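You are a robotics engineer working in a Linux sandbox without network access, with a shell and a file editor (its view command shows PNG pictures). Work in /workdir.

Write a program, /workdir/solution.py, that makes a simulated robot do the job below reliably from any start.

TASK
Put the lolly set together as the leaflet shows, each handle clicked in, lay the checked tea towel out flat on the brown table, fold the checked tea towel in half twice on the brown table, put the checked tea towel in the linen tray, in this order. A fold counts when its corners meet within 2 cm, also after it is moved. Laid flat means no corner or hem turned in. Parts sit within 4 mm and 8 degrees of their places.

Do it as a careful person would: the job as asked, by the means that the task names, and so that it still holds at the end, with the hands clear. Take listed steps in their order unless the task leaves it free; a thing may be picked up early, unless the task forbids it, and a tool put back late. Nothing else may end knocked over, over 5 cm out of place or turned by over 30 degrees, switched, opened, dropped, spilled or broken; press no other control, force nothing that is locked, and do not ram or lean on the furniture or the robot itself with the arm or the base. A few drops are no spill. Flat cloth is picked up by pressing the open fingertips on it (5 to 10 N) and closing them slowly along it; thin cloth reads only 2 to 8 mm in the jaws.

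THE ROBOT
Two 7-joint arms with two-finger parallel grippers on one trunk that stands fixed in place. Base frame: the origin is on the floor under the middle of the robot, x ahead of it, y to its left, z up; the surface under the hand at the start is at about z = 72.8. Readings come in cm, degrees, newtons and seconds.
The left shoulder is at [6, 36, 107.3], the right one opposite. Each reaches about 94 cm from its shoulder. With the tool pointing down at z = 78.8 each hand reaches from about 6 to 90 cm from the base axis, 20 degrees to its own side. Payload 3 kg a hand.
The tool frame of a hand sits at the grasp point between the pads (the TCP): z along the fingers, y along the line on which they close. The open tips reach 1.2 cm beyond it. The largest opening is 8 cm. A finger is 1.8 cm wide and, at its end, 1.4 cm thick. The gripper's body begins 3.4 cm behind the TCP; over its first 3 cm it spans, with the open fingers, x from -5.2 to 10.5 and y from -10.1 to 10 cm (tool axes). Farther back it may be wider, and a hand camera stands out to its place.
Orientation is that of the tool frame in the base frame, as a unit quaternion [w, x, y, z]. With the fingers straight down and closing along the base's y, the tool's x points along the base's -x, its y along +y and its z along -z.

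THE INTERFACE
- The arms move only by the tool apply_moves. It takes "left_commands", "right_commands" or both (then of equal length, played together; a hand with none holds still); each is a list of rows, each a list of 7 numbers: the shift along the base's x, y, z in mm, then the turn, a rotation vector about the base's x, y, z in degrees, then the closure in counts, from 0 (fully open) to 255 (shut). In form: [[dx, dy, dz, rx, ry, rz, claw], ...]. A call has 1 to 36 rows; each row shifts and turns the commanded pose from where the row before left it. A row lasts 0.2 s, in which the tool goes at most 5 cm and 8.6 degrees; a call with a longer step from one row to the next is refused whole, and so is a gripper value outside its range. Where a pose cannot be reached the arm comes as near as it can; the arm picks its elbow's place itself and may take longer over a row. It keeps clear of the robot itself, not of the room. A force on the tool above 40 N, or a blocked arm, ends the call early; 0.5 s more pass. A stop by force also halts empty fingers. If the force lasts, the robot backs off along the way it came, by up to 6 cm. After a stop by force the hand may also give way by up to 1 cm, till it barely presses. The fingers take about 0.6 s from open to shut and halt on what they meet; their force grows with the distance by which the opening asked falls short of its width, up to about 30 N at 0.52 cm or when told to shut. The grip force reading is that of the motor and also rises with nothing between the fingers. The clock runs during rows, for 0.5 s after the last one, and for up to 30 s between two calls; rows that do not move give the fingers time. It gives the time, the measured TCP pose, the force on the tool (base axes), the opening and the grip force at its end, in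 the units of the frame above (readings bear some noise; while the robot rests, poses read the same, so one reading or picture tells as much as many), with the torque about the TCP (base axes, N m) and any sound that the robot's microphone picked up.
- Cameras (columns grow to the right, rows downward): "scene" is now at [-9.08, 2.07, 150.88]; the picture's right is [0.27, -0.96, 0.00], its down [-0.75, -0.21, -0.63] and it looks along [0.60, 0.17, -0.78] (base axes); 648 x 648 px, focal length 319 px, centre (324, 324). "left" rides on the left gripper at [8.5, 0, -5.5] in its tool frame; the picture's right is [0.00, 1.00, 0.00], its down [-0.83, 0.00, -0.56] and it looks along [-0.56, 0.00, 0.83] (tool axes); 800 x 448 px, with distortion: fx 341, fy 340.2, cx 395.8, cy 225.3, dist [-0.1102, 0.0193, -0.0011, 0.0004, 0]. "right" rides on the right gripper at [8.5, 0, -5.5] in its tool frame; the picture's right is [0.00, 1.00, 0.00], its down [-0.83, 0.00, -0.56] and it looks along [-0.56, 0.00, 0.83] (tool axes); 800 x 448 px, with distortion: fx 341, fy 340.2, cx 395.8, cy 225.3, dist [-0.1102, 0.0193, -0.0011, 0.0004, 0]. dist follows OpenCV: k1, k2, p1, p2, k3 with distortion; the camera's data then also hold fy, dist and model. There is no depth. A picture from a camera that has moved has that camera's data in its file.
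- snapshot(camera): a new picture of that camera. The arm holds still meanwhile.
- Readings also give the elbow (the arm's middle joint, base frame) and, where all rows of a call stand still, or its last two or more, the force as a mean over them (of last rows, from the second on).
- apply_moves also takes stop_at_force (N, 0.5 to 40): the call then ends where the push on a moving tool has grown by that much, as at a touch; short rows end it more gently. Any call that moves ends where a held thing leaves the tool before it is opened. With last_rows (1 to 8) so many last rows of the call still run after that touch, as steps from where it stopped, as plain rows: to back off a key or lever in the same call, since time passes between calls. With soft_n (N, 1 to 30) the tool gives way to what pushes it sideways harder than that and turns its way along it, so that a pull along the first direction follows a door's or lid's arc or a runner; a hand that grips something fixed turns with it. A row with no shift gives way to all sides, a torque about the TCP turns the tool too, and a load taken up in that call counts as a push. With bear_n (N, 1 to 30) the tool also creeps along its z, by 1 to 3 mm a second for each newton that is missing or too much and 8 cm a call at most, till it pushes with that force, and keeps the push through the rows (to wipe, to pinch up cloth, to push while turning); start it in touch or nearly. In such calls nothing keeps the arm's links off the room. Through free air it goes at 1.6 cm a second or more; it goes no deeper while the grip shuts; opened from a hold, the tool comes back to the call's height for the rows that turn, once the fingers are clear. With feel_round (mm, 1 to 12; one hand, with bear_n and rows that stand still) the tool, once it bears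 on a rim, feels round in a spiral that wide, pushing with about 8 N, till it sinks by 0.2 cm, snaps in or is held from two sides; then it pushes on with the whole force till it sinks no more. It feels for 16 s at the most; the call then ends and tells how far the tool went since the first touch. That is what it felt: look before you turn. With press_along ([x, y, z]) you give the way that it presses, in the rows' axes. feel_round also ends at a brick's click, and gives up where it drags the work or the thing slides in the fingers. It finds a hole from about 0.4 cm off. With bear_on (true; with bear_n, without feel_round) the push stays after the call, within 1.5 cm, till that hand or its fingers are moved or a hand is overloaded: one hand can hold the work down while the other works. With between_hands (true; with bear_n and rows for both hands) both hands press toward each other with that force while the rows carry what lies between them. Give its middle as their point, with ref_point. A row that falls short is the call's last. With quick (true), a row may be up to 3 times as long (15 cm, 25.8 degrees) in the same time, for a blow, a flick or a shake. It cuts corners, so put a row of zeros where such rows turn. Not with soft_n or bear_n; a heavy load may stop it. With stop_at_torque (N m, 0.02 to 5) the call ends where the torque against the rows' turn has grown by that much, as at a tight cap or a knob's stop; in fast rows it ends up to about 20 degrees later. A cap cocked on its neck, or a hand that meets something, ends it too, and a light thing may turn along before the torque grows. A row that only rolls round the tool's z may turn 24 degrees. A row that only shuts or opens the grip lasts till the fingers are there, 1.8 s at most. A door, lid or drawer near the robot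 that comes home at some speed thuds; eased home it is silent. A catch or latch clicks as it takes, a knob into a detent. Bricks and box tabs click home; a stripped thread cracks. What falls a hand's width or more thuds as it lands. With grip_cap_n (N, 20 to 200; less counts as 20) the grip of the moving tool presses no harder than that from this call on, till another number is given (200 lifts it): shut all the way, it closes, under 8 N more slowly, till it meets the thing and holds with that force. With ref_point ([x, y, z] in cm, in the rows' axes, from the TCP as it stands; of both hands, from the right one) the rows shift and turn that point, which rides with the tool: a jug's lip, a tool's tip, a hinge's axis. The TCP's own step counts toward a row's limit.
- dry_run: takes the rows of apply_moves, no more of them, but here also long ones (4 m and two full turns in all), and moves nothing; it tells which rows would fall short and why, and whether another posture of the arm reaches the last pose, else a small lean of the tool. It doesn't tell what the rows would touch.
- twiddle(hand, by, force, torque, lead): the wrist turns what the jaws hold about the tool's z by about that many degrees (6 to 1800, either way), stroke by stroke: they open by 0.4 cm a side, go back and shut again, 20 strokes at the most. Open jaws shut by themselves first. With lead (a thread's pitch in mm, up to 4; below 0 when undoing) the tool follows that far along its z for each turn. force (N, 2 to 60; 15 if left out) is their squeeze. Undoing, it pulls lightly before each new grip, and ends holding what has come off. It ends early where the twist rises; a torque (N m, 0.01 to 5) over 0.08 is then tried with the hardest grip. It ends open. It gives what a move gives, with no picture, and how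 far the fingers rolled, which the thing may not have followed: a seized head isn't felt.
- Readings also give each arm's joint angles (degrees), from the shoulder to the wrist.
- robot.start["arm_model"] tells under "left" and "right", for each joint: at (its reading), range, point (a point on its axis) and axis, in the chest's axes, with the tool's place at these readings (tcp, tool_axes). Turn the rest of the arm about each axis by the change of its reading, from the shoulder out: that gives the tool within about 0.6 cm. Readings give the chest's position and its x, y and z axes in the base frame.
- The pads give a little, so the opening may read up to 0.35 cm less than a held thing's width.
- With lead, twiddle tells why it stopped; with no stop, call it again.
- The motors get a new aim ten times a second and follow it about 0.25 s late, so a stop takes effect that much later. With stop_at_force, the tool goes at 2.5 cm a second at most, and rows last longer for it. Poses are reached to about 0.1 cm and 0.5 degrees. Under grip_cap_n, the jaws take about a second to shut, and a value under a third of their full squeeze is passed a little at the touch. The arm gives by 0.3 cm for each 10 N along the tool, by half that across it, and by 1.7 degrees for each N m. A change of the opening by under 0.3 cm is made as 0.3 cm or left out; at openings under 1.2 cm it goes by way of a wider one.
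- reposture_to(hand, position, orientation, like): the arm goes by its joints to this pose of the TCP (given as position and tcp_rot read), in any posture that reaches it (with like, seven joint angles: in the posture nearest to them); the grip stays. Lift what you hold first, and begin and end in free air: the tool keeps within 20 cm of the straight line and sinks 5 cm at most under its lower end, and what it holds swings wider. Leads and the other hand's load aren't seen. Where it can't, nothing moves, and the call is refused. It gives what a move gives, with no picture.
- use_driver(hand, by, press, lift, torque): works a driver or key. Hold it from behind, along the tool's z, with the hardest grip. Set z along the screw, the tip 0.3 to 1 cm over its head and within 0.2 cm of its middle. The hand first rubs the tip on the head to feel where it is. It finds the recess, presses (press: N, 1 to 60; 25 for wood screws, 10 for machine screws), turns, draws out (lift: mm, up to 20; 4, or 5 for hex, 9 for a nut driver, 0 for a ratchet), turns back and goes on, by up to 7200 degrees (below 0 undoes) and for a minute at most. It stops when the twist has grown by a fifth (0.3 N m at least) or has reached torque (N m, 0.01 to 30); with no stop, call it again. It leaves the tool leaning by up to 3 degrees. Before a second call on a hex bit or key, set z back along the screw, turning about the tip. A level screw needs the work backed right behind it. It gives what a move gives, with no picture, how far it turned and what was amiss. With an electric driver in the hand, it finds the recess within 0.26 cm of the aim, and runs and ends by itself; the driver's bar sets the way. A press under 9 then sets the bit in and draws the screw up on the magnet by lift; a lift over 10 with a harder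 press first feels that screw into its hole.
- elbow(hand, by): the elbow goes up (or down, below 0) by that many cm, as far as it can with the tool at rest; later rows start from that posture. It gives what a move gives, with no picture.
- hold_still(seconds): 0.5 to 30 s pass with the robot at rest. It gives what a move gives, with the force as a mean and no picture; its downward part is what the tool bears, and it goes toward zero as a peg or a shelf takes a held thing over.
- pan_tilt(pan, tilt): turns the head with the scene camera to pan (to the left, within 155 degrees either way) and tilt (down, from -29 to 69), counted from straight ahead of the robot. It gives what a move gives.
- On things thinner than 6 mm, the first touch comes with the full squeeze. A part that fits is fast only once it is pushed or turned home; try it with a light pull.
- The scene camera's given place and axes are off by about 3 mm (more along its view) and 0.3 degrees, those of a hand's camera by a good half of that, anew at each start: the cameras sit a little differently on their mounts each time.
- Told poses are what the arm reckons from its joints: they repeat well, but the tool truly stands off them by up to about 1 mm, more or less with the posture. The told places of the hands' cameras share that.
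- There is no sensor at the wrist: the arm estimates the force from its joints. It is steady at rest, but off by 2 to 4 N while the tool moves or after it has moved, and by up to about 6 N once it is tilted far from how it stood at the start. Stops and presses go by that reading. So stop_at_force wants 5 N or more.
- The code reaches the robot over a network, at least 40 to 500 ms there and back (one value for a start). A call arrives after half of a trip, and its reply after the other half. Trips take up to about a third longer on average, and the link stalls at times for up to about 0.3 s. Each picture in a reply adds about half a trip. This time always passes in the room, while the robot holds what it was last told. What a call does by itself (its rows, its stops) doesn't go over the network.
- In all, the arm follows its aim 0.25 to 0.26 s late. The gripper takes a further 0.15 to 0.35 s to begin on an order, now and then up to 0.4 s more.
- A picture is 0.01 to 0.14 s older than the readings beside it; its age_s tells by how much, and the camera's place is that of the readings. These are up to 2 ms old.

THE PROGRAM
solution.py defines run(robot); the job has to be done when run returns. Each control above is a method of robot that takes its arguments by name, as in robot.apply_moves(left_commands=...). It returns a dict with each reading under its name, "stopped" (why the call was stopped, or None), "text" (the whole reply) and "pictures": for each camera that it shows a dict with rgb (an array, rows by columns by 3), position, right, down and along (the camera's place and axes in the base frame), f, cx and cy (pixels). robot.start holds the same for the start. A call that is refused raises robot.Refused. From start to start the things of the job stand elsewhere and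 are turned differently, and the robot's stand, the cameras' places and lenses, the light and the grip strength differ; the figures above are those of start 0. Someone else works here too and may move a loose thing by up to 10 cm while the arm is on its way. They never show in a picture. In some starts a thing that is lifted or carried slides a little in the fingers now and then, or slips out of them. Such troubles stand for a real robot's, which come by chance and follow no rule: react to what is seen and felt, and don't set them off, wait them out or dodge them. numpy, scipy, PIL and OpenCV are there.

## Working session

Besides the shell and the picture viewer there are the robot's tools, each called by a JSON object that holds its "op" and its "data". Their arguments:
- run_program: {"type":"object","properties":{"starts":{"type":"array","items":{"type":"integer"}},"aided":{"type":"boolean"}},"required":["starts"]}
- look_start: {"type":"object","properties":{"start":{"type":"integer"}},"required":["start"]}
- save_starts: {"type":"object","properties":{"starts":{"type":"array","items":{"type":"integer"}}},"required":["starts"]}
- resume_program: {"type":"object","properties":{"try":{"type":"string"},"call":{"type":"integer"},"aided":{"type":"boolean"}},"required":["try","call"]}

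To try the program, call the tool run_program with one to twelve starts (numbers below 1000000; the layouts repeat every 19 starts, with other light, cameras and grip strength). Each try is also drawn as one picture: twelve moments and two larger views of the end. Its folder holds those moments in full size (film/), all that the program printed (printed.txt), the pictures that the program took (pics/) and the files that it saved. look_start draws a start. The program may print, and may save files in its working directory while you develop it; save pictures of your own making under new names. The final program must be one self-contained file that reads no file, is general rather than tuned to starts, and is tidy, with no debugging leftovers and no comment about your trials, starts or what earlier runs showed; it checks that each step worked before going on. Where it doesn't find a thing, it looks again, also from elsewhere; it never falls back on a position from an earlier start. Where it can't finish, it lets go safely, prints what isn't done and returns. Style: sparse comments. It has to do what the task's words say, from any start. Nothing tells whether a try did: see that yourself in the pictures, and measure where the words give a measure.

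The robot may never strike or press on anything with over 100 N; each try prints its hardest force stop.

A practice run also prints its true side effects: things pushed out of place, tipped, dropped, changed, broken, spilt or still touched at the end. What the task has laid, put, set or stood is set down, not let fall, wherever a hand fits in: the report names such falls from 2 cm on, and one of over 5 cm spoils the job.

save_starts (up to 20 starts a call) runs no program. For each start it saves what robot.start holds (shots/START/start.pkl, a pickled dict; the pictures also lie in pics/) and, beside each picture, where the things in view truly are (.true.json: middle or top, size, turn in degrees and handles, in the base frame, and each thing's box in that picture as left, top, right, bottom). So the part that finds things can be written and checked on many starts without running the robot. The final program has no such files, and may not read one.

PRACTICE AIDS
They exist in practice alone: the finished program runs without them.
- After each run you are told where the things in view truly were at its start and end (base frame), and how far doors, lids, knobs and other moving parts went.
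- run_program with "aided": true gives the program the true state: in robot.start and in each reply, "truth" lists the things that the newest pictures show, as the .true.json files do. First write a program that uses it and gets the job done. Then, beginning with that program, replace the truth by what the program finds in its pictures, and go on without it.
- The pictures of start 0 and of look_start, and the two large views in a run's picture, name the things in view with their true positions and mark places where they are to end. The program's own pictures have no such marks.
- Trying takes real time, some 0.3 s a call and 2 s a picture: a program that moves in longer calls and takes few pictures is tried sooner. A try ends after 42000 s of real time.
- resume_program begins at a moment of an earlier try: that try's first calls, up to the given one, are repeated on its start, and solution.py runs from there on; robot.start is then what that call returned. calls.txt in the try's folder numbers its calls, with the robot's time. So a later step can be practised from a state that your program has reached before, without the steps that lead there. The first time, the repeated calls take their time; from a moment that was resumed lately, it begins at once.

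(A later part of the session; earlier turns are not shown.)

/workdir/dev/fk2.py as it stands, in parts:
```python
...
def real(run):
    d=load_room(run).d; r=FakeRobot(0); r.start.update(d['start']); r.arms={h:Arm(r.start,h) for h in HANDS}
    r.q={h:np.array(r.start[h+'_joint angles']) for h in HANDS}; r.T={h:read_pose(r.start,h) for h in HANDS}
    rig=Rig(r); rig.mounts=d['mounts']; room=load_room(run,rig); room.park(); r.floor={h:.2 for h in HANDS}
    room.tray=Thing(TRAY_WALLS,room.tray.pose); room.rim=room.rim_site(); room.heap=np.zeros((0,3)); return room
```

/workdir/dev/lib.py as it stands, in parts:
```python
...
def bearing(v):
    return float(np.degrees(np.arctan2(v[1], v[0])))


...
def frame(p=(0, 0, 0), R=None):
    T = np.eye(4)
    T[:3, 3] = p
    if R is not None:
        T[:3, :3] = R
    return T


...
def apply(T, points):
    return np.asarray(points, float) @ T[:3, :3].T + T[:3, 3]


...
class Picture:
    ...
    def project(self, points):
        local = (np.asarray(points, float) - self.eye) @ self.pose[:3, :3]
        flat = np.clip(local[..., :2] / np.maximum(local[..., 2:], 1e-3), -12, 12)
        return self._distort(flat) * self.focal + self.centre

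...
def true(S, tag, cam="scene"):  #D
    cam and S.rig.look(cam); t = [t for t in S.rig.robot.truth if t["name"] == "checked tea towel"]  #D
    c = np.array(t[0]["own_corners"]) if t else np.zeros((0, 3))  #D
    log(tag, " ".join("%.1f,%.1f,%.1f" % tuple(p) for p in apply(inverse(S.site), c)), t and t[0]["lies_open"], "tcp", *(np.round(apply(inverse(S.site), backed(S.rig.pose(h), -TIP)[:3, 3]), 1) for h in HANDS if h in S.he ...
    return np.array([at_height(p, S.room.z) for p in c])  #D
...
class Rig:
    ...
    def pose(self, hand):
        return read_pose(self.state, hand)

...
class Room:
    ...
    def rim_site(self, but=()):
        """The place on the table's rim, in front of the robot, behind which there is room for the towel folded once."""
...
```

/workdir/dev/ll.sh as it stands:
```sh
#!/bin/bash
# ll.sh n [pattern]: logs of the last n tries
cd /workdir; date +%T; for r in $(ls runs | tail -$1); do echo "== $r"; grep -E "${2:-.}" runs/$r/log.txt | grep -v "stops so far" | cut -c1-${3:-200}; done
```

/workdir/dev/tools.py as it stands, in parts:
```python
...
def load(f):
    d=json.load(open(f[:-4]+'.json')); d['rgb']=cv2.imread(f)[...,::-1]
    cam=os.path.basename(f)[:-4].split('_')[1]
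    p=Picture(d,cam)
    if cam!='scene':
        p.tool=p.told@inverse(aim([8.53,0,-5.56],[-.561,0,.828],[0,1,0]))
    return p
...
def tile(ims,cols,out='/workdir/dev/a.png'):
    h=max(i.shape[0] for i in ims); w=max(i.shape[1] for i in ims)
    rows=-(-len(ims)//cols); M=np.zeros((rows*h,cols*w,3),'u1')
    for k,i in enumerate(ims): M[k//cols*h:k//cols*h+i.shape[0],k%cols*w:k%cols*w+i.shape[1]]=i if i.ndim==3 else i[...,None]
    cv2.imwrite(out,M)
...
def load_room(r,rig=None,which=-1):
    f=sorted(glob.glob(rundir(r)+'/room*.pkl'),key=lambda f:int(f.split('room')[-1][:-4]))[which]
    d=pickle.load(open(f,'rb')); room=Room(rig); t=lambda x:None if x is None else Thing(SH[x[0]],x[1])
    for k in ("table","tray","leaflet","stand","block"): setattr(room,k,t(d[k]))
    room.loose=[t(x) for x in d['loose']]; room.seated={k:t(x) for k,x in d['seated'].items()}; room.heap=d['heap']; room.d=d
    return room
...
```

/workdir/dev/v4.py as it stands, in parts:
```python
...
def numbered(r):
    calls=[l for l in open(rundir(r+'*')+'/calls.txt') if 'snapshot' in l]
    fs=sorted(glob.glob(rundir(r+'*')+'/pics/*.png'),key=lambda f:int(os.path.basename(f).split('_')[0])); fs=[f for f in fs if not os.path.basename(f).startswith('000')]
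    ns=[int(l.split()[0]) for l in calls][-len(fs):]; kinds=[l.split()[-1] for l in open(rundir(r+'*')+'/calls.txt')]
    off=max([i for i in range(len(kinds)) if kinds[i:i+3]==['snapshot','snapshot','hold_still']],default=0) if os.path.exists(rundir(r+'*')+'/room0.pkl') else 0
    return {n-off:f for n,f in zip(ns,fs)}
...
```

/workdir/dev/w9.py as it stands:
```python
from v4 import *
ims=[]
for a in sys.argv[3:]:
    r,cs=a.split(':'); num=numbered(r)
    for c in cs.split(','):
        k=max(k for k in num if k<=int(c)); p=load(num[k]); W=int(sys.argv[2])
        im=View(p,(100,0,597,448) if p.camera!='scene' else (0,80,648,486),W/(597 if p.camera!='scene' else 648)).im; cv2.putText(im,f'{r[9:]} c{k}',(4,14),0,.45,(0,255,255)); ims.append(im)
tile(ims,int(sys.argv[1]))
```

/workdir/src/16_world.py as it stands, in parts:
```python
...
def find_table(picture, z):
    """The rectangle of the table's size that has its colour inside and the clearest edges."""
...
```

{"op": "resume_program", "data": {"try": "103_start3", "call": 460, "aided": true}}

```text
start 3: the program ran to its end; ended at 1530 s after 191 calls; force stops 1, the hardest at 55 N; side effects: none; picture: runs/105_start3/film.png
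truly, at the start (base frame, cm): lolly stand middle [63.0, -27.6, 74.4], turned -85.0 degrees; filling funnel middle [51.0, -14.8, 75.0], turned -75.0 degrees; lolly mould middle [49.4, -27.3, 75.9], turned -84.0 degrees; lolly mould middle [51.5, -33.3, 75.9], turned -75.0 degrees; lolly mould middle [51.5, -40.9, 75.9], turned -77.0 degrees; lolly handle middle [61.5, -1.7, 73.9], turned 158.0 degrees; lolly handle middle [60.4, -46.4, 73.9], turned 132.0 degrees; lolly handle middle [71.0, -12.3, 73.9], turned -178.0 degrees; checked tea towel middle [54.2, 15.1, 74.5], its own corners [[47.0, 10.7, 73.2], [54.8, 3.4, 72.3], [64.9, 24.6, 72.3], [46.8, 21.0, 74.9]], 21% lying open; brown table top [71.8, 11.7, 72.3], turned -79.0 degrees; tray top [53.4, 56.0, 72.9], turned -96.0 degrees; drying block middle [75.9, -26.7, 73.8], turned -79.0 degrees
truly, at the end (base frame, cm): lolly stand middle [63.0, -35.7, 74.4], turned -84.0 degrees; filling funnel middle [66.6, -35.3, 76.6], turned 61.0 degrees; lolly mould middle [60.8, -30.3, 76.7], turned 96.0 degrees; lolly mould middle [61.3, -35.8, 76.7], turned -84.0 degrees; lolly mould middle [61.8, -41.4, 76.7], turned -84.0 degrees; lolly handle middle [60.8, -30.3, 79.6], turned 96.0 degrees; lolly handle middle [61.8, -41.4, 79.6], turned 96.0 degrees; lolly handle middle [61.3, -35.8, 79.6], turned 96.0 degrees; checked tea towel middle [62.8, 5.3, 72.5], its own corners [[76.3, 33.2, 72.3], [41.5, 26.4, 72.3], [47.9, -21.4, 72.3], [82.9, -17.5, 72.7]], 97% lying open; brown table top [71.8, 11.7, 72.3], turned -79.0 degrees; tray top [53.4, 56.0, 72.9], turned -96.0 degrees; drying block middle [75.9, -26.7, 73.8], turned -79.0 degrees; linen tray middle [53.4, 56.0, 74.0], turned -96.0 degrees; lolly set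 leaflet middle [97.6, -16.6, 85.5], turned -80.0 degrees
```

```bash
cd /workdir/dev && ./ll.sh 1 . 200
```

```text
19:51:15
== 105_start3
[10 1114s 28r]    touch l z 0.18 heel 0.10 F -1.8 T 0.16 w 6.51 r z 0.17 heel 0.09 F 0.7 T 0.21 w 6.49 stopped in row 4 (right hand): the force on the tool changed
[11 1116s 32r]    pin l z 0.14 heel 0.10 F 1.8 T 0.34 w 6.51 r z 0.15 heel 0.09 F 5.7 T 0.36 w 6.49 
[12 1123s 52r]    shut l z 0.18 heel 0.22 F 2.8 T 0.10 w 0.0 r z 0.13 heel -0.22 F 5.6 T 0.22 w 0.26 
[16 1126s 66r] OFFSETS 0.25 0 0 0.04 -0.18 [44.   35.75 40.96 35.66]
[41 1179s 155r] restored [50.65 35.66 49.19 35.36]
[44 1187s 159r]   elbow left [-2.61 -8.69  2.58] [-1.34 -4.08  0.55] [0.04 0.07]
[49 1198s 176r]    touch l z 0.21 heel 0.00 F 0.0 T 0.03 w 6.49 r z 0.16 heel 0.11 F 2.1 T 0.16 w 6.49 stopped in row 3 (right hand): the force on the tool changed
[50 1208s 196r]    shut l z 0.17 heel 0.12 F 5.2 T 0.01 w 0.27 r z 0.17 heel -0.01 F 5.5 T -0.16 w 1.21 
[54 1210s 205r] OFFSETS 0 5 0 -1.87 -2.4 [39.37 35.51 39.85 35.34]
[78 1262s 277r] restored [50.67 35.7  49.73 35.43]
[85 1280s 299r]    touch l z 0.17 heel 0.08 F -0.9 T -0.05 w 6.49 r z 0.17 heel -0.06 F -1.1 T -0.36 w 6.46 stopped in row 4 (right hand): the force on the tool changed
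[86 1281s 303r]    pin l z 0.13 heel -0.01 F 3.8 T -0.15 w 6.49 r z 0.15 heel -0.07 F 2.6 T -0.30 w 6.46 
[87 1288s 323r]    shut l z 0.14 heel -0.26 F 3.8 T -0.01 w 1.28 r z 0.15 heel 0.05 F 3.7 T -0.20 w 0.27 
[91 1290s 332r] OFFSETS 0.25 0 1 -1.29 -0.85 [42.71 35.81 44.21 35.71]
[116 1344s 416r] restored [50.77 35.73 50.06 35.59]
[123 1362s 445r]    touch l z 0.16 heel -0.15 F -0.7 T 0.14 w 6.53 r z 0.15 heel -0.11 F 2.0 T -0.15 w 6.49 stopped in row 4 (right hand): the force on the tool changed
[124 1379s 528r]    shut l z 0.14 heel -0.14 F 0.1 T -0.10 w 1.21 r z 0.15 heel 0.22 F 5.0 T -0.13 w 0.29 
[128 1382s 546r] OFFSETS 0 5 1 -1.89 -2.05 [38.02 35.6  39.02 35.51]
[153 1436s 651r] restored [50.89 35.63 50.47 35.47]
[160 1454s 679r]    touch l z 0.21 heel 0.00 F 0.3 T 0.05 w 6.49 r z 0.19 heel 0.30 F -0.5 T 0.21 w 6.49 stopped in row 3 (right hand): the force on the tool changed
[161 1455s 683r]    pin l z 0.17 heel 0.01 F 5.7 T 0.05 w 6.49 r z 0.15 heel 0.05 F 3.7 T 0.14 w 6.49 
[162 1474s 745r]    shut l z 0.18 heel 0.25 F 4.1 T 0.19 w 0.26 r z 0.16 heel 0.19 F 6.5 T 0.17 w 0.24 
[166 1476s 755r] OFFSETS 0.35 0 0 -2.19 -3.4 [39.21 35.68 40.   35.57]
[191 1530s 894r] restored [51.13 35.22 48.23 35.46]
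```

```bash
cd /workdir/dev && python3 w9.py 4 400 105_start3:14,15,52,53,89,90,126,127,164,165,41,78
```

```text
(no output)
```

View /workdir/dev/a.png

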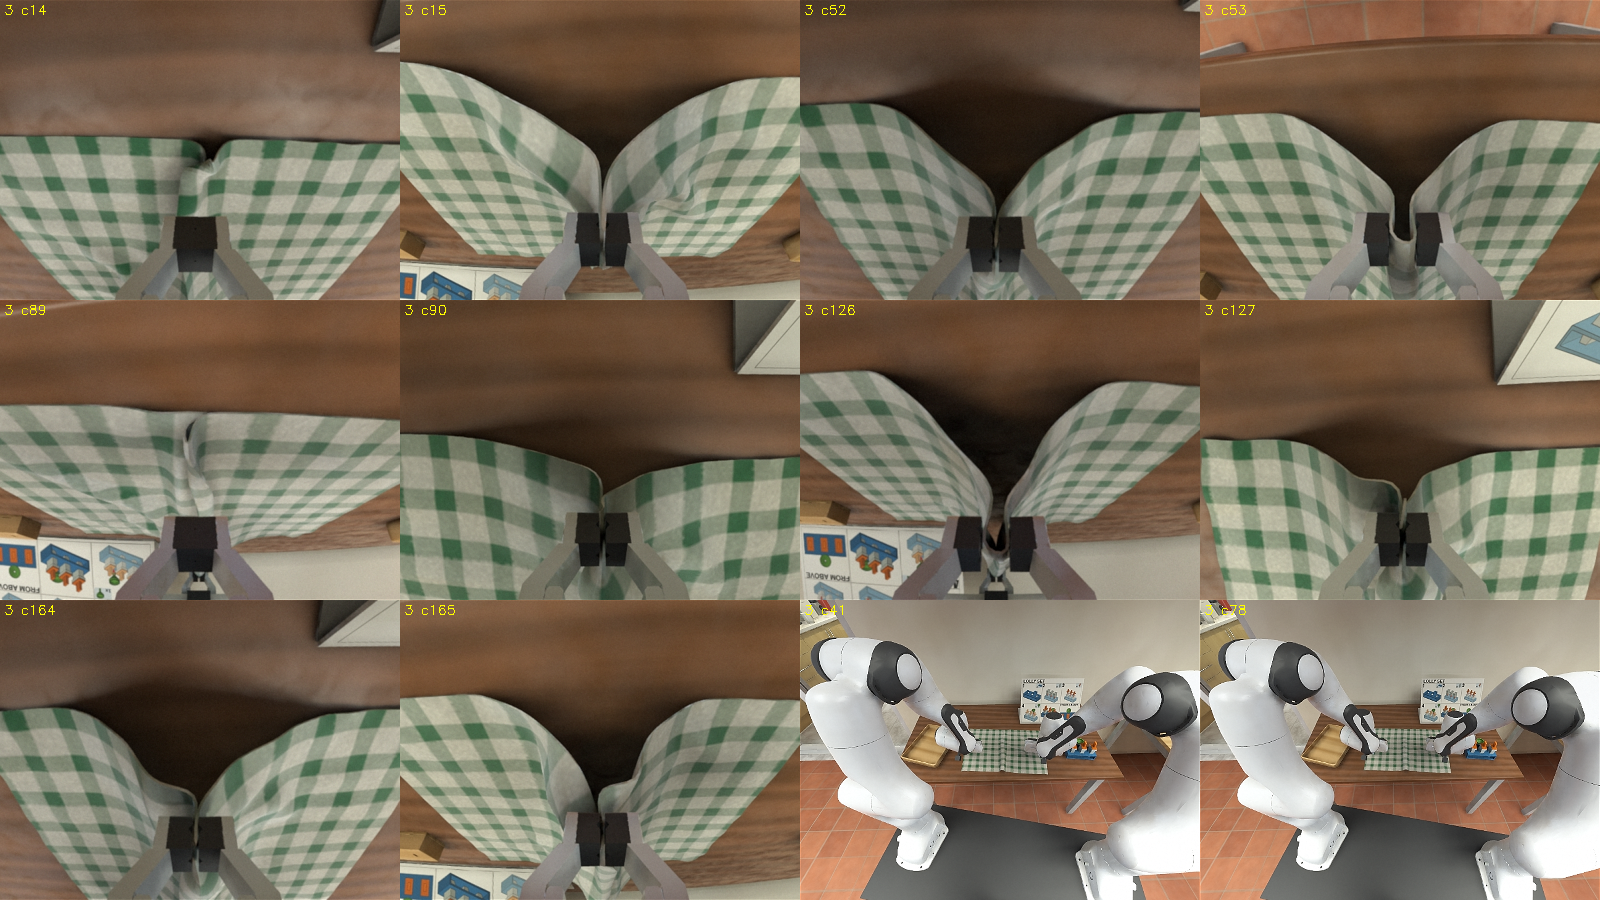

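```bash
cd /workdir && sed -n '/FOLD2/,/TROUBLE/p' runs/099_start12/log.txt | cut -c1-330 | grep -v "chest\|torque\|head pan\|finger_force"; echo; tail -12 runs/099_start0/calls.txt; cd dev; python3 - <<'E'
from fk2 import *
r=real('099_start0')
room=r[0] if isinstance(r,tuple) else r
site=room.rim_site(); print(room.table.pose[:3,3], bearing(room.table.pose[:3,0]), site[:3,3])
seen = max((site @ frame(left * Y) for left in range(-12, 7)), key=room.elbow_room); print(seen[:3,3])
E
python3 -c "
import json,glob
for t in json.load(open(glob.glob('/workdir/shots/0/pics/*scene*.true.json')[0])):
    if 'table' in str(t): print(t)
" | cut -c1-400
```

```text
[501 1262s 2135r] FOLD2 -24.9,-8.8,0.4 -25.2,-8.8,0.2 -26.1,-7.7,0.2 -24.9,-8.3,0.4 max 1.7 [0.0, 0.0]
[504 1275s 2141r] wall [ 0.  11.2  3.2] 0.58 35.8
[505 1282s 2147r] slid [-0.4  3.1  0.3] 0.58 None
[510 1291s 2153r] tray shares [0.97 0.96]
[510 1291s 2153r] tray [68.98 27.84 73.  ] -91.61 [(None, 178.0)]
[515 1308s 2163r] under 40 40 -24.9,-8.8,0.4 -25.2,-8.8,0.2 -26.1,-7.7,0.2 -24.9,-8.3,0.4 max 1.7 [8.0, 7.96]
[518 1316s 2184r] clock: 1316.2
left_position: [44.9, 4.31, 74.96]
left_tcp_rot: [0.273, 0.724, 0.595, 0.217]
left_wrist_force: [2.2, 0.8, 11.3]
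left_gripper_width: 0.44
left_joint angles: [27.5, 31.1, 11.8, 133.2, -135.1, 30.8, 66.3]
left_elbow: [25.79, 23.81, 130.2]
right_position: [40.54, -16.16, 74.57]
right_tcp_rot: [0.22, -0.593, 0.726, -0.271]
right_wrist_force: [2.8, -1.2, 4.8]
right_gripper_width: 0.8
right_joint angles: [-9.2, 31.2, 40.1, 150.9, -126.4, 52.0, 66.9]
right_elbow: [28.4, -34.21, 131.01]
left joints allow a turn about the tool's z of: [330.0, -110.0]
right joints allow a turn about the tool's z of: [100.0, -290.0]
[519 1316s 2187r] TROUBLE a hand did not get to its goal -25.2,-8.8,2.0 -25.3,-8.6,1.6 -25.6,-7.4,2.4 -25.0,-8.2,1.6 0.26 tcp

389 728.0 s apply_moves
390 728.0 s snapshot
391 732.5 s apply_moves
392 734.3 s reposture_to
393 735.9 s pan_tilt
394 736.0 s snapshot
395 738.4 s apply_moves
396 742.3 s apply_moves
397 744.8 s apply_moves
398 746.8 s apply_moves
399 747.9 s apply_moves
400 752.3 s apply_moves
[34.39 18.06 72.86] 11.25 [35.93  4.16 72.86]
[37.1  -1.72 72.86]Traceback (most recent call last):
  File "<string>", line 3, in <module>
    for t in json.load(open(glob.glob('/workdir/shots/0/pics/*scene*.true.json')[0])):
                            ~~~~~~~~~~~~~~~~~~~~~~~~~~~~~~~~~~~~~~~~~~~~~~~~~~~~^^^
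IndexError: list index out of range
```

```bash
cd /workdir && grep -n "def find_table" -A28 src/16_world.py; cd dev; python3 - <<'E'
from v4 import *
room=load_room('099_start0*'); num=numbered('099_start0')
k=min(k for k in num if 'scene' in num[k]); ims=[]
for k in (k,394):
    p=load(num[k]); t=find_table(p,room.z); print(k,t.pose[:3,3],bearing(t.pose[:3,0]))
    im=np.ascontiguousarray(p.rgb[...,::-1]).astype(np.uint8)
    pts=p.project(apply(room.table.pose,[[0,-64,0],[70,-64,0],[70,64,0],[0,64,0]])).astype(np.int32); cv2.polylines(im,[pts],True,(0,255,255),1); ims.append(im[100:560])
tile(ims,2)
E
grep -h felt ../runs/099*/log.txt
```

```text
48:def find_table(picture, z):
49-    """The rectangle of the table's size that has its colour inside and the clearest edges."""
50-    a, b, light = tints(picture.rgb)
51-    looks = np.dstack([4 * a, 4 * b, np.log(light + 6)])
52-    ahead = Plan(frame(z * Z), (45, 85), (-40, 40), 1.0)
53-    brown = ahead.lay(picture, looks)[ahead.lay(picture, colour_map(picture, "brown")) > 0.5]
54-    if not len(brown):
55-        return None
56-    off = (cv2.blur(looks, (3, 3)) - np.median(brown, 0)) * np.float32([1, 1, 0.5])
57-    looks = np.dstack([looks, ramp(norm(off) + np.abs(off[..., 0] - off[..., 1]), 0.9, 0.4)])
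58-    found = []
59-    for turn in np.arange(-24, 24.1, 0.75):
60-        plan = Plan(frame(z * Z, rot(Z, turn)), (5, 140), (-110, 110), 0.5)
61-        laid = plan.lay(picture, looks)
62-        score = 2 * cv2.blur(laid[..., 3], (140, 256))
63-        for axis, length, half in ((1, 256, 70), (0, 140, 128)):
64-            smooth = cv2.blur(laid, (1, 25) if axis else (25, 1))
65-            step = np.tanh(norm((np.roll(smooth, 2, axis) - np.roll(smooth, -2, axis))[..., :3]) / 0.6)
66-            for side in (-1, 1):
67-                edge = ndimage.uniform_filter1d(step * np.roll(smooth[..., 3], 3 * side, axis), length, 1 - axis)
68-                score += np.roll(edge, -side * half, axis)
69-        score = score[134:-134, 76:-76]
70-        row, column = np.unravel_index(score.argmax(), score.shape)
71-        found.append((score.max(), turn, plan.place([column + 7.5, row + 134])))
72-    score, turn, front = max(found, key=lambda f: f[0])
73-    return Thing(TABLE, frame(front, rot(Z, turn))) if score > 1.6 else None
74-
75-
76-def find_tray(picture, table, expected=None):
12 [34.04 18.   72.86] 10.5
394 [32.45 19.27 72.86] 9.749999999999998
[316 676s 846r] felt -0.25 -0.23 [36.65 14.08 72.96]
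[305 612s 1017r] felt 0.35 0.6 [33.45  4.18 73.82]
[204 459s 632r]   felt plug [-0.09 -0.09  0.03] the right tool went since the first touch: [-0.24, -0.1, -0.65] | heard: snap | stopped in row 2 (right hand): it sank and bears again, or is held from two sides; the commanded pose is now the measured one
[332 772s 1022r] felt 0.27 0.44 [43.25 -6.   73.08]
[303 636s 942r] felt -0.5 -0.38 [39.99  2.63 73.11]
[359 714s 962r] felt 0.44 0.43 [40.34 -5.04 72.66]
[333 755s 1010r] felt 1.58 1.46 [39.79 -5.61 72.84]
[309 678s 836r] felt 0.73 1.0 [35.94  3.88 72.32]
[355 726s 964r] felt 0.57 0.87 [29.55 -2.89 72.8 ]
[354 706s 907r] felt 0.54 1.14 [32.6   5.54 73.49]
[356 876s 1128r] felt 0.8 0.81 [25.55 -0.14 72.22]
```

View /workdir/dev/a.png

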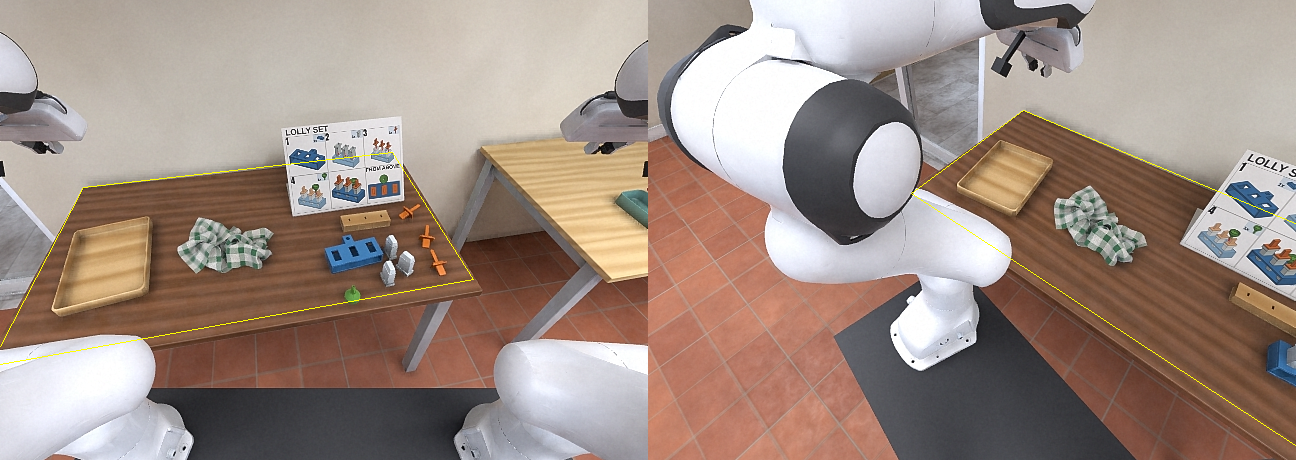

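```bash
cd /workdir && grep -n -i "funnel" runs/099_start16/log.txt | cut -c1-200 | head -14; echo ...; tail -22 runs/099_start16/log.txt | cut -c1-200; sed -n 1,215p src/22_lolly.py
```

```text
173:[331 802s 965r] TROUBLE a funnel is not where it was
183:[349 865s 1034r] TROUBLE a funnel is not where it was
192:[365 924s 1099r] TROUBLE a funnel is not where it was
201:[381 984s 1163r] TROUBLE a funnel is not where it was
210:[397 1045s 1228r] TROUBLE a funnel is not where it was
219:[413 1104s 1291r] TROUBLE a funnel is not where it was
228:[429 1161s 1352r] TROUBLE a funnel is not where it was
237:[445 1219s 1413r] TROUBLE a funnel is not where it was
245:[461 1278s 1475r] TROUBLE a funnel is not where it was
254:[477 1337s 1533r] TROUBLE a funnel is not where it was
263:[496 1404s 1596r] TROUBLE a funnel has to be put down where there is more room
274:[517 1474s 1670r] TROUBLE a funnel is not where it was
284:[534 1535s 1728r] TROUBLE a funnel is not where it was
293:[550 1591s 1782r] TROUBLE a funnel is not where it was
...
[643 1903s 2093r]   lean 5 2.27
[643 1903s 2093r]   lean 4 1.69
[643 1903s 2093r]   lean 3 2.09
[643 1903s 2120r] fill 6 cost 1.24
[643 1903s 2120r]   pick right [47.93 -5.81 74.83] [-0.07  0.2   3.89] [ 0.25 -0.68  0.69] 4.25
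[645 1939s 2137r]   elbow right [-7.42  5.28  1.71] [-4.02  2.74  0.51] [0.03 0.21]
[646 1939s 2137r]   pick look 0.65 [ 0.23 -0.62  0.02]
[648 1944s 2140r]   pick look 0.42 [ 0.14 -0.48  0.05]
[648 1944s 2140r] TROUBLE a funnel is not where it was
[660 1965s 2154r] stock [5, 4, 3, 2, 1, 0] s[ 54.9 -23.7]0 b[ 63.6 -30.6]0 f[47.9 -5.9]180 72.21
[660 1965s 2154r]   lean 5 2.41
[660 1965s 2154r]   lean 4 1.88
[660 1965s 2154r]   lean 3 2.22
[660 1965s 2182r]   pick left [47.89 -5.88 74.83] [ 0.12 -0.15  3.87] [-0.41  0.49  0.77] 4.25
[662 2001s 2199r]   elbow left [-8.15 -4.85  1.66] [-5.22 -3.02  0.63] [0.05 0.37]
[664 2003s 2201r]   pick look 0.55 [ 0.33 -0.08  0.02]
[666 2008s 2204r]   pick look 0.46 [ 0.21 -0.18  0.07]
[668 2013s 2208r]   closed left 4.22 4.25 [-2.3  2.5  2. ]
[669 2014s 2209r] TROUBLE a funnel has to be put down where there is more room
[669 2014s 2209r]     high left 18.5 48.4
[670 2017s 2212r] PARK escape
[671 2020s 2214r]     high left 24.0 48.4
# ---------------------------------------------------------------- the lolly set

class Assembly:
    """The right hand picks each part, the left holds it while the right takes it anew, the right sets it in."""

    def __init__(self, room):
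        self.room, self.rig = room, room.rig
        self.misses = []

    def run(self):
        troubled = False
        for _ in range(24):
            try:
                if troubled:
                    self.recover()
                troubled, pictures = False, self.survey()
                if self.straighten(pictures):
                    continue
                if len(self.room.seated) == len(SEATS) and not self.make_room():
                    return
                for index in range(len(SEATS)):
                    if index not in self.room.seated:
                        self.fill(index)
            except Failure as trouble:
                print(f"Lolly set: {trouble}; looking again.")
                log("TROUBLE", trouble)  #D
                troubled = True
        raise Failure("the lolly set is not complete")

    def seat(self, index):
        return self.room.stand.pose @ SEATS[index][1]

    def survey(self):
        room, pictures = self.room, []
        for across, distance, yaws in ((-31, 50, (45, 0, -45)), (-8, 46, (60, 15)), (-45, 42, (20, -25)), (-31, 40, (75, -70))):
            pictures += room.look_at("right", apply(room.table.pose, [24, across, 0]), distance, yaws)
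            if not room.felt:
                room.feel_table(pictures)
            self.take_stock(pictures)
            log("stock", list(room.seated), " ".join(f"{t.shape.name[0]}{np.round(t.middle[:2], 1)}{angle_between(t.pose[:3, 2], Z):.0f}{'L' * t.leaning}" for t in [room.stand, room.block] + room.loose if t), room.z)  #D
            dump(room, f"room{CALLS[0]}.pkl")  #D
            if room.stand and len(room.loose) + len(room.seated) == len(SEATS):
                break
        if room.stand is None:
            raise Failure("the lolly stand was not found")
        return pictures

    def take_stock(self, pictures):
        room = self.room
        if room.stand and fit(room.stand, [(p, hiders(p, room.things())) for p in pictures], (0.6, 0.6, 0, 0, 0, 3)) < 0.6:
            room.stand = None
        room.block, room.loose, room.seated = None, [], {}
        room.stand = room.stand or find(STAND, pictures, room.table, room.things())
        if room.stand is None:
            return
        room.stand.pose[2, 3] = room.z
        room.block = find(BLOCK, pictures, room.table, room.things())
        expected = [Thing(shape, self.seat(k)) for k, (shape, _) in enumerate(SEATS)]
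        for index in reversed(range(len(SEATS))):
            if coverage(expected[index], pictures, room.things()) > 0.55:
                room.seated[index] = expected[index]
        for index in reversed(range(len(SEATS))):
            part = None if index in room.seated else find(SEATS[index][0], pictures, room.table, room.things())
            if part:
                room.loose.append(part)

    def straighten(self, pictures):
        """Sets a mould upright that leans in its hole; tells whether there was one."""
        room, rig = self.room, self.rig
        for index, part in room.seated.items():
            if part.shape is HANDLE or part.shape is MOULD and index + 3 not in room.seated:
                seen = Thing(part.shape, part.pose)
                fit(seen, [(p, hiders(p, room.things(part))) for p in pictures], (0, 0, 0, 5, 8, 0),
                    frame(at_height(part.middle, room.z + 4), part.pose[:3, :3]), (8, 5, 3))
                log("  lean", index, gap(seen.pose, part.pose)[1])  #D
                grasp = SETTINGS[part.shape][0]
                setting = self.setting_pose(index, grasp.pose, grasp.width + 1.6)
                if gap(seen.pose, part.pose)[1] > 5.5 and setting:
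                    rig.asked["right"] = grasp.width + (3.6 if part.shape is HANDLE else 2.2)
                    room.travel({"right": shifted(setting[0], 6 * Z)}, {"right": setting[1]})
                    if rig.probe("right", shifted(setting[0], 0.3 * Z), 0.5, 8):
                        raise Failure(f"the fingers met something on the way to a {part.shape.name}")
                    rig.grip("right", grasp.opening)
                    self.close_on("right", part, grasp)
                    self.let_go("right", 1.0)
                    return True
        return False

    def make_room(self):
        """Slides the finished set aside if it stands where the towel is to lie; tells whether it did."""
        room, rig, stand = self.room, self.rig, self.room.stand
        load = [stand, *room.seated.values()]
        sheet, lane = Thing(SHEET, room.towel_site(load)), Thing(LANE, room.rim_site(load))
        rim = stand.skin[np.abs(STAND.skin[:, 2] - 1) < 0.45]
        now = min(sheet.distance(rim).min(), lane.distance(rim).min() + 3)
        log("room", now)  #D
        if now > 9:
            return False
        others = [t for t in room.things() if t not in load]
        points, moves = skin_of(others), []
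        for x, y, turn in itertools.product(range(-30, 21, 2), range(-40, 1, 2), (0, 12, -12, 24, -24)):
            pose = frame(stand.pose[:3, 3] + [x, y, 0], rot(Z, turn) @ stand.pose[:3, :3])
            there = apply(pose @ inverse(stand.pose), rim)
            free = min(sheet.distance(there).min(), lane.distance(there).min() + 3, 12)
            if free > now + 2 and room.rim_distance(there).min() > 2.5:
                cost = np.hypot(x, y) + abs(turn) / 5 - 4 * free
                moves += [(cost, blend(stand.pose, pose, 0.5), pose), (cost + 3, shifted(pose, [-0.2 * x, -0.8 * y, 0]), pose)]
        plans = sorted((plan for g in SHIFTS[STAND] for plan in self.pick_plans("right", stand, [g])), key=lambda plan: plan[0])
        for _, bend, pose in sorted(moves, key=lambda move: move[0]):
            steps = [blend(a, b, share) @ inverse(stand.pose) for a, b in ((stand.pose, bend), (bend, pose))
                     for share in np.linspace(0.2, 1, 5)]
            if min(clearance(others, apply(step, rim)) for step in steps) < min(1.2, clearance(others, rim)):
                continue
            for plan in plans:
                tools = [step @ stand.pose @ plan[3].pose for step in steps]
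                joints, slack = rig.arms["right"].solve(tools + [backed(tools[-1], 9)], plan[4])
                if slack.min() > 6 and all(min(clearance(hand_parts(t, OPEN), points), room.arm_room("right", q, points)) > 0.6
                                           for t, q in zip(tools, joints)):
                    self.take(*plan[1:])
                    hold = room.carried.pop("right")[1]
                    log("slide stand", stand.middle, pose[:3, 3], gap(pose, stand.pose))  #D
                    rig.move("right", [shifted(p @ hold, 0.1 * Z) for p in (stand.pose, bend, pose)], speed=0.8, turn=2.0)
                    stand.pose = rig.pose("right") @ inverse(hold)
                    self.reseat()
                    self.let_go("right", 1.4)
                    return True
        return False

    def fill(self, index):
        shape = SEATS[index][0]
        settings = [g for g in SETTINGS[shape] if self.setting_pose(index, g.pose, g.width)]
        if not settings:
            raise Failure(f"the place of a {shape.name} is out of reach")
        relays = [Grasp(r.pose, r.width, r.cost + self.next_grasp(r, settings)[0]) for r in RELAYS[shape]]
        parts = [part for part in self.room.loose if part.shape is shape]
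        plans = [plan for part in parts for plan in self.pick_plans("right", part, PICKS[shape], relays)]
        if min((plan[0] for plan in plans), default=np.inf) > 1.0 + 0.5 * (shape is not HANDLE):
            shifts = [plan for part in parts for hand in HANDS for plan in self.pick_plans(hand, part, SHIFTS[shape])]
            if not shifts:
                raise Failure(f"no {shape.name} is within reach")
            self.pick(*min(shifts, key=lambda plan: plan[0])[1:])
            raise Failure(f"a {shape.name} has to be put down where there is more room")
        log("fill", index, "cost", min(plans, key=lambda plan: plan[0])[0])  #D
        self.pick(*min(plans, key=lambda plan: plan[0])[1:])
        self.hand_over("right", relays)
        self.hand_over("left", settings)
        self.insert(index)

    @staticmethod
    def next_grasp(held, choices):
        """The best grasp for the second hand beside the first, with its cost."""
        best = (np.inf, None)
        for grasp in sorted(choices, key=lambda g: g.cost):
            if grasp.cost >= best[0]:
                break
            cost = grasp.cost + tightness(hand_gap(held.pose, held.width, grasp.pose, grasp.width), 1.0)
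            if cost < best[0]:
                best = cost, grasp
        return best

    def pick_plans(self, hand, part, choices, relays=None):
        room, arm = self.room, self.rig.arms[hand]
        picks = [g for g in choices if (part.pose @ g.pose)[2, 2] < (-0.6 if relays else -0.45)]
        tools = [self.pick_pose(part, g) for g in picks]
        if not picks:
            return []
        joints, slack = arm.solve(tools)
        slack = np.minimum(slack, arm.solve([backed(t, 10) for t in tools], joints)[1])
        points, plans = room.obstacles(part), []
        costs = [g.cost + max(20 - s, 0) / 30 + 0.4 * sum(np.less(gap(tool, miss), (1.5, 20)).all() for miss in self.misses)
                 for g, s, tool in zip(picks, slack, tools)]
        for k in np.argsort(costs):
            if slack[k] < 4 or any(plan[0] <= costs[k] for plan in plans):
                continue
            parts = [p for back in (0, 3, 6, 10) for p in hand_parts(backed(tools[k], back), picks[k].opening)]
            free = min(clearance(parts, points), parts[2].lowest - room.z, room.arm_room(hand, joints[k], points))
            if gap(tools[k], part.pose @ picks[k].pose)[0] > 0.9 or free > 0 and clearance(parts, part.skin) < 0.15:
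                continue
            cost = costs[k] + tightness(free, 1.2) + 0.5 * (clearance(parts, room.heap) < 0)
            if np.isfinite(cost) and relays:
                cost += self.next_grasp(picks[k], relays)[0]
            if np.isfinite(cost):
                plans.append((cost, hand, part, picks[k], joints[k]))
        return plans

    def pick_pose(self, part, grasp):
        tool = part.pose @ grasp.pose
        lowest = min(f.lowest for f in fingers(tool, grasp.opening))
        return shifted(tool, max(0.0, self.room.z + 0.15 - lowest) * Z)

    def take(self, hand, part, grasp, joints):
        room, rig = self.room, self.rig
        log("  pick", hand, part.middle, grasp.pose[:3, 3], grasp.pose[:3, 2], grasp.width)  #D
        rig.asked[hand] = grasp.opening
        self.misses.append(self.pick_pose(part, grasp))
        room.travel({hand: backed(self.pick_pose(part, grasp), 10), OTHER[hand]: room.home(OTHER[hand])}, {hand: joints})
        planned = part.middle
        for back in (2.5, 0.0):
            picture = rig.look(hand)
            share = fit(part, [(picture, hiders(picture, room.things()))],
                        (0.4, 0.4, 0.2, 5, 5, 5) if part.leaning else (0.6, 0.6, 0.03, 0, 0, 6), reaches=(14, 8, 4, 3))
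            log("  pick look", round(share, 2), part.middle - planned)  #D
            if share < 0.45 or norm(planned - part.middle) > 0.9:
                raise Failure(f"a {part.shape.name} is not where it was")
            tool = backed(self.pick_pose(part, grasp), back)
            rig.probe(hand, tool, 0.5, 8)
            if not rig.is_at(hand, tool, 0.4):
                raise Failure(f"the fingers met something on the way to a {part.shape.name}")
        self.close_on(hand, part, grasp)
        self.misses.pop()

    def pick(self, hand, part, grasp, joints):
        room, rig = self.room, self.rig
        self.take(hand, part, grasp, joints)
        room.loose.remove(part)
```

```bash
cd /workdir && sed -n 216,440p src/22_lolly.py; sed -n 168,173p runs/099_start16/log.txt | cut -c1-160; cd dev; python3 w9.py 3 500 099_start16:329,331,349,646,648,666
```

```text
        if clearance([room.stand], part.skin) < 0.5:
            # The stand's sides are open, and a part may reach under its top.
            points = skin_of(room.solids(hand, rig.pose(hand)))
            away = max((2.5 * heading(a) for a in range(0, 360, 20)), key=lambda by: clearance(room.things(), points + by))
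            room.go({hand: shifted(rig.pose(hand), away + 0.1 * Z)}, speed=0.6)
        room.go({hand: shifted(rig.pose(hand), 2 * Z)}, speed=1.0)

    def close_on(self, hand, part, grasp):
        width = self.rig.grip(hand, 0.0)
        log("  closed", hand, width, grasp.width, self.rig.force(hand))  #D
        if not max(grasp.width - 0.5, 0.05) < width < grasp.span + 0.4:
            self.rig.grip(hand, grasp.opening)
            raise Failure(f"the {hand} hand did not get hold of a {part.shape.name}")
        self.room.carried[hand] = part.shape, inverse(part.pose) @ self.rig.pose(hand)

    def watch(self, hand, pictures):
        """Finds how the part truly sits in the hand, where it may have slid or turned."""
        room, rig = self.room, self.rig
        shape, hold = room.carried[hand]
        tool = pictures[0].tool
        views = [(p, hiders(p, room.things()) + hand_parts(rig.pose(OTHER[p.camera]), rig.opening(OTHER[p.camera])))
                 for p in pictures]
        note('watch', hand=hand, shape=shape.name, hold=hold, n=len(pictures), poses={h: rig.pose(h) for h in HANDS}, openings={h: rig.opening(h) for h in HANDS}, things=[(t.shape.name, t.pose) for t in room.things()])  #D
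        fits = []
        for x, z, turn in itertools.product((0, 0.7, -0.7), (0, 0.7, -0.5), (0, 18, -18)):
            part = Thing(shape, tool @ twist([x, 0, z, 0, turn, 0]) @ inverse(hold))
            share = fit(part, views, (0.3, 0.08, 0.3, 1.5, 6, 1.5), tool, (14, 8, 5, 3), shape is MOULD)
            length = sum(match_outline(part, picture, 3, others)[3] for picture, others in views)
            fits.append(((share - 0.15) * length * (1 - np.dot(gap(part.pose @ hold, tool), (1 / 8, 1 / 80))), share, part))
            if fits[0][1] > 0.72:
                break
        _, top, best = max(fits, key=lambda f: f[0])
        if top < 0.4:
            raise Failure(f"the {shape.name} is not to be seen in the {hand} hand")
        slip = inverse(tool) @ best.pose @ hold  #D
        log("  watch", hand, round(top, 2), slip[:3, 3], rotvec(slip[:3, :3]))  #D
        room.carried[hand] = shape, inverse(best.pose) @ tool
        return best

    def meeting(self, giver, shape, holds):
        """A pose of the part, low over the middle of the table, at which both hands reach their holds with ease."""
        room, rig = self.room, self.rig
        spots, rim, free = room.free_spots((44, 78), (-26, 24))
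        ground = (0.45 * np.maximum(20 - rim, 0) + 0.35 * np.maximum(8 - free, 0) + 0.05 * norm(spots[:, :2] - [56, 0])
                  + 0.05 * norm((spots - rig.place(giver))[:, :2]))
        left, right = holds["left"][:3, 2], holds["right"][:3, 2]
        level = aim((0, 0, 0), -Z, Y)[:3, :3] @ aim((0, 0, 0), right + left + 1e-3, right - left)[:3, :3].T
        body = skin_of([p for h in HANDS for back in (0, 5, 10) for p in hand_parts(backed(holds[h], back), 5.0)])
        body = 1.5 * np.unique(np.round((np.vstack([body, shape.skin]) - shape.middle) / 1.5), axis=0)
        relief, poses, costs = room.relief(), [], []
        for yaw, pitch, roll in itertools.product((0, 20, -20, 40, -40), (0, 18, -18, 36), (0, 15, -15)):
            R = rot(Z, yaw) @ rot(Y, -pitch) @ rot(X, roll) @ level
            low = (body @ R.T)[body @ R[2] < 9]
            heights = (relief(spots[:, None] + low) - low[:, 2]).max(1)
            here = ground + heights + 0.02 * (abs(yaw) + abs(pitch) + abs(roll))
            for _ in range(5):
                k = here.argmin()
                poses.append(frame(spots[k] + heights[k] * Z - R @ shape.middle, R))
                costs.append(here[k])
                here[norm(spots - spots[k]) < 9] = np.inf
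        costs, joints, withdrawn = np.array(costs), {}, {}
        for hand in HANDS:
            tools = [pose @ holds[hand] for pose in poses]
            joints[hand], slack = rig.arms[hand].solve(tools)
            withdrawn[hand], spare = rig.arms[hand].solve([backed(t, 13) for t in tools], joints[hand])
            slack = np.minimum(slack, spare)
            costs += np.where(slack < 8, np.inf, 0.3 * np.maximum(22 - slack, 0))
            costs += 0.01 * np.abs(joints[hand] - rig.joints(hand)).max(1)
        points = room.obstacles()
        for k in np.argsort(costs)[:np.isfinite(costs).sum()]:
            chosen = {h: joints[h][k] for h in HANDS}
            if min(room.room_between(chosen), *(room.arm_room(h, q[h][k], points) for h in HANDS for q in (joints, withdrawn))) > 2:
                return poses[k], chosen
        raise Failure("the hands find no place to meet")

    def hand_over(self, giver, choices):
        room, rig, taker = self.room, self.rig, OTHER[giver]
        shape, hold = room.carried[giver]
        _, grasp = self.next_grasp(Grasp(hold, rig.opening(giver), 0), choices)
        if grasp is None:
            raise Failure(f"the {shape.name} leaves no room for the {taker} hand")
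        pose, joints = self.meeting(giver, shape, {giver: hold, taker: grasp.pose})
        log("  meet", giver, round(_, 2), apply(pose, shape.middle) - room.z * Z, "rim", round(room.rim_distance(pose[None, :3, 3])[0]), grasp.pose[:3, 3], grasp.pose[:3, 2])  #D
        rig.asked[taker] = grasp.opening
        room.travel({giver: pose @ hold, taker: backed(pose @ grasp.pose, 13)}, joints)
        room.go({taker: backed(pose @ grasp.pose, 6)}, speed=2.0)
        part = self.watch(giver, [rig.look(giver), rig.look(taker)])
        tool = part.pose @ grasp.pose
        if hand_gap(rig.pose(giver), rig.opening(giver), tool, grasp.width) < 0.05:
            raise Failure(f"the {shape.name} has slid too far in the {giver} hand")
        room.go({taker: backed(tool, 2)}, speed=2.0, settle=0)
        if rig.probe(taker, tool, 0.5, 8) and not rig.is_at(taker, tool, 0.3):
            raise Failure(f"the {taker} hand met something on the way to the {shape.name}")
        self.close_on(taker, part, grasp)
        rig.grip(giver, rig.opening(giver) + 2 * JAW_ROOM)
        del room.carried[giver]
        room.go({giver: backed(rig.pose(giver), 13)}, speed=2.5)

    def setting_pose(self, index, hold, width):
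        """The easiest tool pose, with its joints, that puts a part held in this way in its seat."""
        room, arm = self.room, self.rig.arms["right"]
        tools = [self.seat(index) @ turn @ hold for turn in symmetries(SEATS[index][0])]
        joints, slack = arm.solve(tools)
        slack = np.minimum(slack, arm.solve([shifted(t, 9 * Z) for t in tools], joints)[1])
        points, costs = room.obstacles(room.seated.get(index)), []
        for tool, q, s in zip(tools, joints, slack):
            free = min(room.hand_room(hand_parts(tool, width + 1.0), points), room.arm_room("right", q, points))
            costs.append(np.inf if s < 3 else tightness(free, 0.8) + max(25 - s, 0) / 20
                         + np.abs(q - self.rig.joints("right")).max() / 600)
        k = int(np.argmin(costs))
        return (tools[k], joints[k]) if np.isfinite(costs[k]) else None

    def follow_stand(self, picture, others):
        room, before = self.room, self.room.stand.pose
        views = [(picture, hiders(picture, room.things() + others))]
        share = fit(room.stand, views, (0.4, 0.4, 0, 0, 0, 2), reaches=(12, 6, 4, 3))
        log("  stand", round(share, 2), room.stand.pose[:3, 3] - before[:3, 3], gap(room.stand.pose, before)[1])  #D
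        if share < 0.45:
            raise Failure("the stand is not where it was")
        self.reseat()

    def reseat(self):
        for index, part in self.room.seated.items():
            part.pose = self.seat(index)

    def insert(self, index):
        room, rig = self.room, self.rig
        shape, hold = room.carried["right"]
        setting = self.setting_pose(index, hold, rig.opening("right"))
        if setting is None:
            raise Failure(f"the {shape.name} cannot be set in as it is held")
        turn = inverse(self.seat(index)) @ setting[0] @ inverse(hold)

        def goal(height):
            return shifted(self.seat(index) @ turn @ room.carried["right"][1], height * Z)

        room.travel({"right": goal(DEPTHS[shape] + 2.2), "left": room.home("left")}, {"right": setting[1]})
        for height in (DEPTHS[shape] + 0.9, DEPTHS[shape] + 0.4):
            picture = rig.look("right")
            self.follow_stand(picture, [self.watch("right", [picture])])
            room.go({"right": goal(height)}, speed=1.0)
        blocked = rig.probe("right", goal(0.4), 0.5, 8) and not rig.is_at("right", goal(0.4), 0.6)
        log("  in", rig.place("right") - goal(0)[:3, 3], rig.force("right"), blocked)  #D
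        if blocked:
            rig.send({"right": [rig.row("right")] * 2}, bear_n=8, feel_round=5, press_along=[0, 0, -1])
            log("  felt", rig.place("right") - goal(0)[:3, 3], extra(rig))  #D
            if rig.place("right")[2] > goal(DEPTHS[shape] - 1.2)[2, 3]:
                raise Failure(f"the {shape.name} does not go into its place")
        if shape is HANDLE:
            self.click(goal(0))
        elif not rig.probe("right", goal(-1.0), 0.12, 7) or abs(rig.place("right")[2] - goal(0)[2, 3]) > 0.55:
            raise Failure(f"the {shape.name} does not sit in its place")
        log("  home", rig.place("right") - goal(0)[:3, 3], rig.force("right"), extra(rig)[:12])  #D
        self.let_go("right", 1.0)
        room.seated[index] = Thing(shape, self.seat(index))

    def click(self, home):
        rig = self.rig
        for force in (28, 34):
            if rig.place("right")[2] > home[2, 3] + 0.6 and not rig.heard("snap", "click"):
                rig.send({"right": [rig.row("right")] * 2}, bear_n=force - 4, feel_round=4, press_along=[0, 0, -1])
                log("  felt plug", rig.place("right") - home[:3, 3], extra(rig))  #D
            if not rig.heard("snap", "click"):
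                rig.move("right", shifted(rig.pose("right"), -2.8 * Z), speed=0.12, stop_at_force=force)
            if rig.heard("snap", "click"):
                return
        raise Failure("a handle did not click in")

    def let_go(self, hand, by):
        self.rig.grip(hand, min(self.rig.opening(hand) + by, OPEN))
        self.room.carried.pop(hand, None)
        self.room.go({hand: backed(self.rig.pose(hand), 9)}, speed=2.0)

    def put_down(self, hand):
        """Sets the part in a hand on a free place of the table, as nearly at rest as the hold allows."""
        room, rig = self.room, self.rig
        shape, hold = room.carried[hand]
        stances = []
        for rest, turn, share in itertools.product(shape.rests, symmetries(shape), np.linspace(0, 1, 7)):
            tool = rest @ turn @ hold
            tilt = share * angle_between(tool[:3, 2], -Z)
            tool = frame(R=rot(np.cross(tool[:3, 2], -Z), tilt)) @ tool
            part = Thing(shape, tool @ inverse(hold))
            tool = shifted(tool, -at_height(part.middle, part.lowest))
            *tips, body = hand_parts(tool, rig.opening(hand) + 1.0)
            if min(body.lowest - 0.8, *(tip.lowest + 0.3 for tip in tips)) > 0 and tool[2, 2] < -0.45:
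                stances.append((tilt + 20 * tool[2, 2], tool))
        stance = min(stances, key=lambda s: s[0], default=(0, down(TIP * Z)))[1]
        spots, rim, free = room.free_spots((38, 70), (-58, 12))
        worth = np.minimum(free, 13) + np.minimum(rim, 9) - 0.05 * norm(spots[:, :2] - [52, -25])
        worth -= np.maximum(norm((spots - rig.arms[hand].shoulder)[:, :2]) - 70, 0)
        tools = [frame(spot, rot(Z, yaw)) @ stance for spot in spots[np.argsort(-worth)[:60:4]] for yaw in range(0, 360, 20)]
        joints, slack = rig.arms[hand].solve(tools)
        points = room.obstacles()
        costs = np.array([tightness(clearance(hand_parts(t, OPEN), points), 3.0) for t in tools]) + np.arange(len(tools)) / 200
        for k in np.argsort(costs + np.maximum(25 - slack, 0) / 20 + (np.abs(joints - rig.joints(hand)).max(1) / 120) ** 2):
            if slack[k] > 4 and np.isfinite(costs[k]) and room.arm_room(hand, joints[k], points) > 1:
                room.travel({hand: shifted(tools[k], 3 * Z), OTHER[hand]: room.home(OTHER[hand])}, {hand: joints[k]})
                rig.probe(hand, shifted(tools[k], -1.0 * Z), 0.3, 6)
                log("  put down", hand, tools[k][:3, 3], rig.place(hand), tools[k][:3, 2])  #D
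                return self.let_go(hand, 4.0)
        raise Failure(f"there is no room to put the {shape.name} down")

    def recover(self):
        room, rig = self.room, self.rig
        rig.rest()
        holders = [hand for hand in room.carried if rig.opening(hand) > 0.06][:1]
        room.carried = {hand: room.carried[hand] for hand in holders}
        for hand in set(HANDS) - set(holders):
            if rig.asked[hand] == 0:
                rig.grip(hand, rig.opening(hand) + 2 * JAW_ROOM)
            rig.move(hand, backed(rig.pose(hand), 8), speed=2.0)
        for hand in holders:
            if room.hand_room(room.solids(hand, rig.pose(hand)), room.obstacles()) < 1:
                rig.move(hand, shifted(rig.pose(hand), 5 * Z), speed=1.5)
            self.put_down(hand)
        room.park()
        room.find_furniture()


def tightness(room, enough):
    return np.inf if room < 0.12 else 2 * max(1 - room / enough, 0) ** 2


[325 763s 913r]   home [ 0.34  0.07 -0.35] [-0.8  0.7  0.9] heard: snap 
[327 767s 947r] fill 6 cost 0.84
[327 767s 947r]   pick right [ 42.05 -14.8   74.84] [-0.21  0.04  3.89] [ 0.71 -0.12  0.69] 4.25
[329 797s 962r]   pick look 0.63 [ 0.36 -0.65  0.02]
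[331 802s 965r]   pick look 0.43 [ 0.23 -0.5   0.06]
[331 802s 965r] TROUBLE a funnel is not where it was
```

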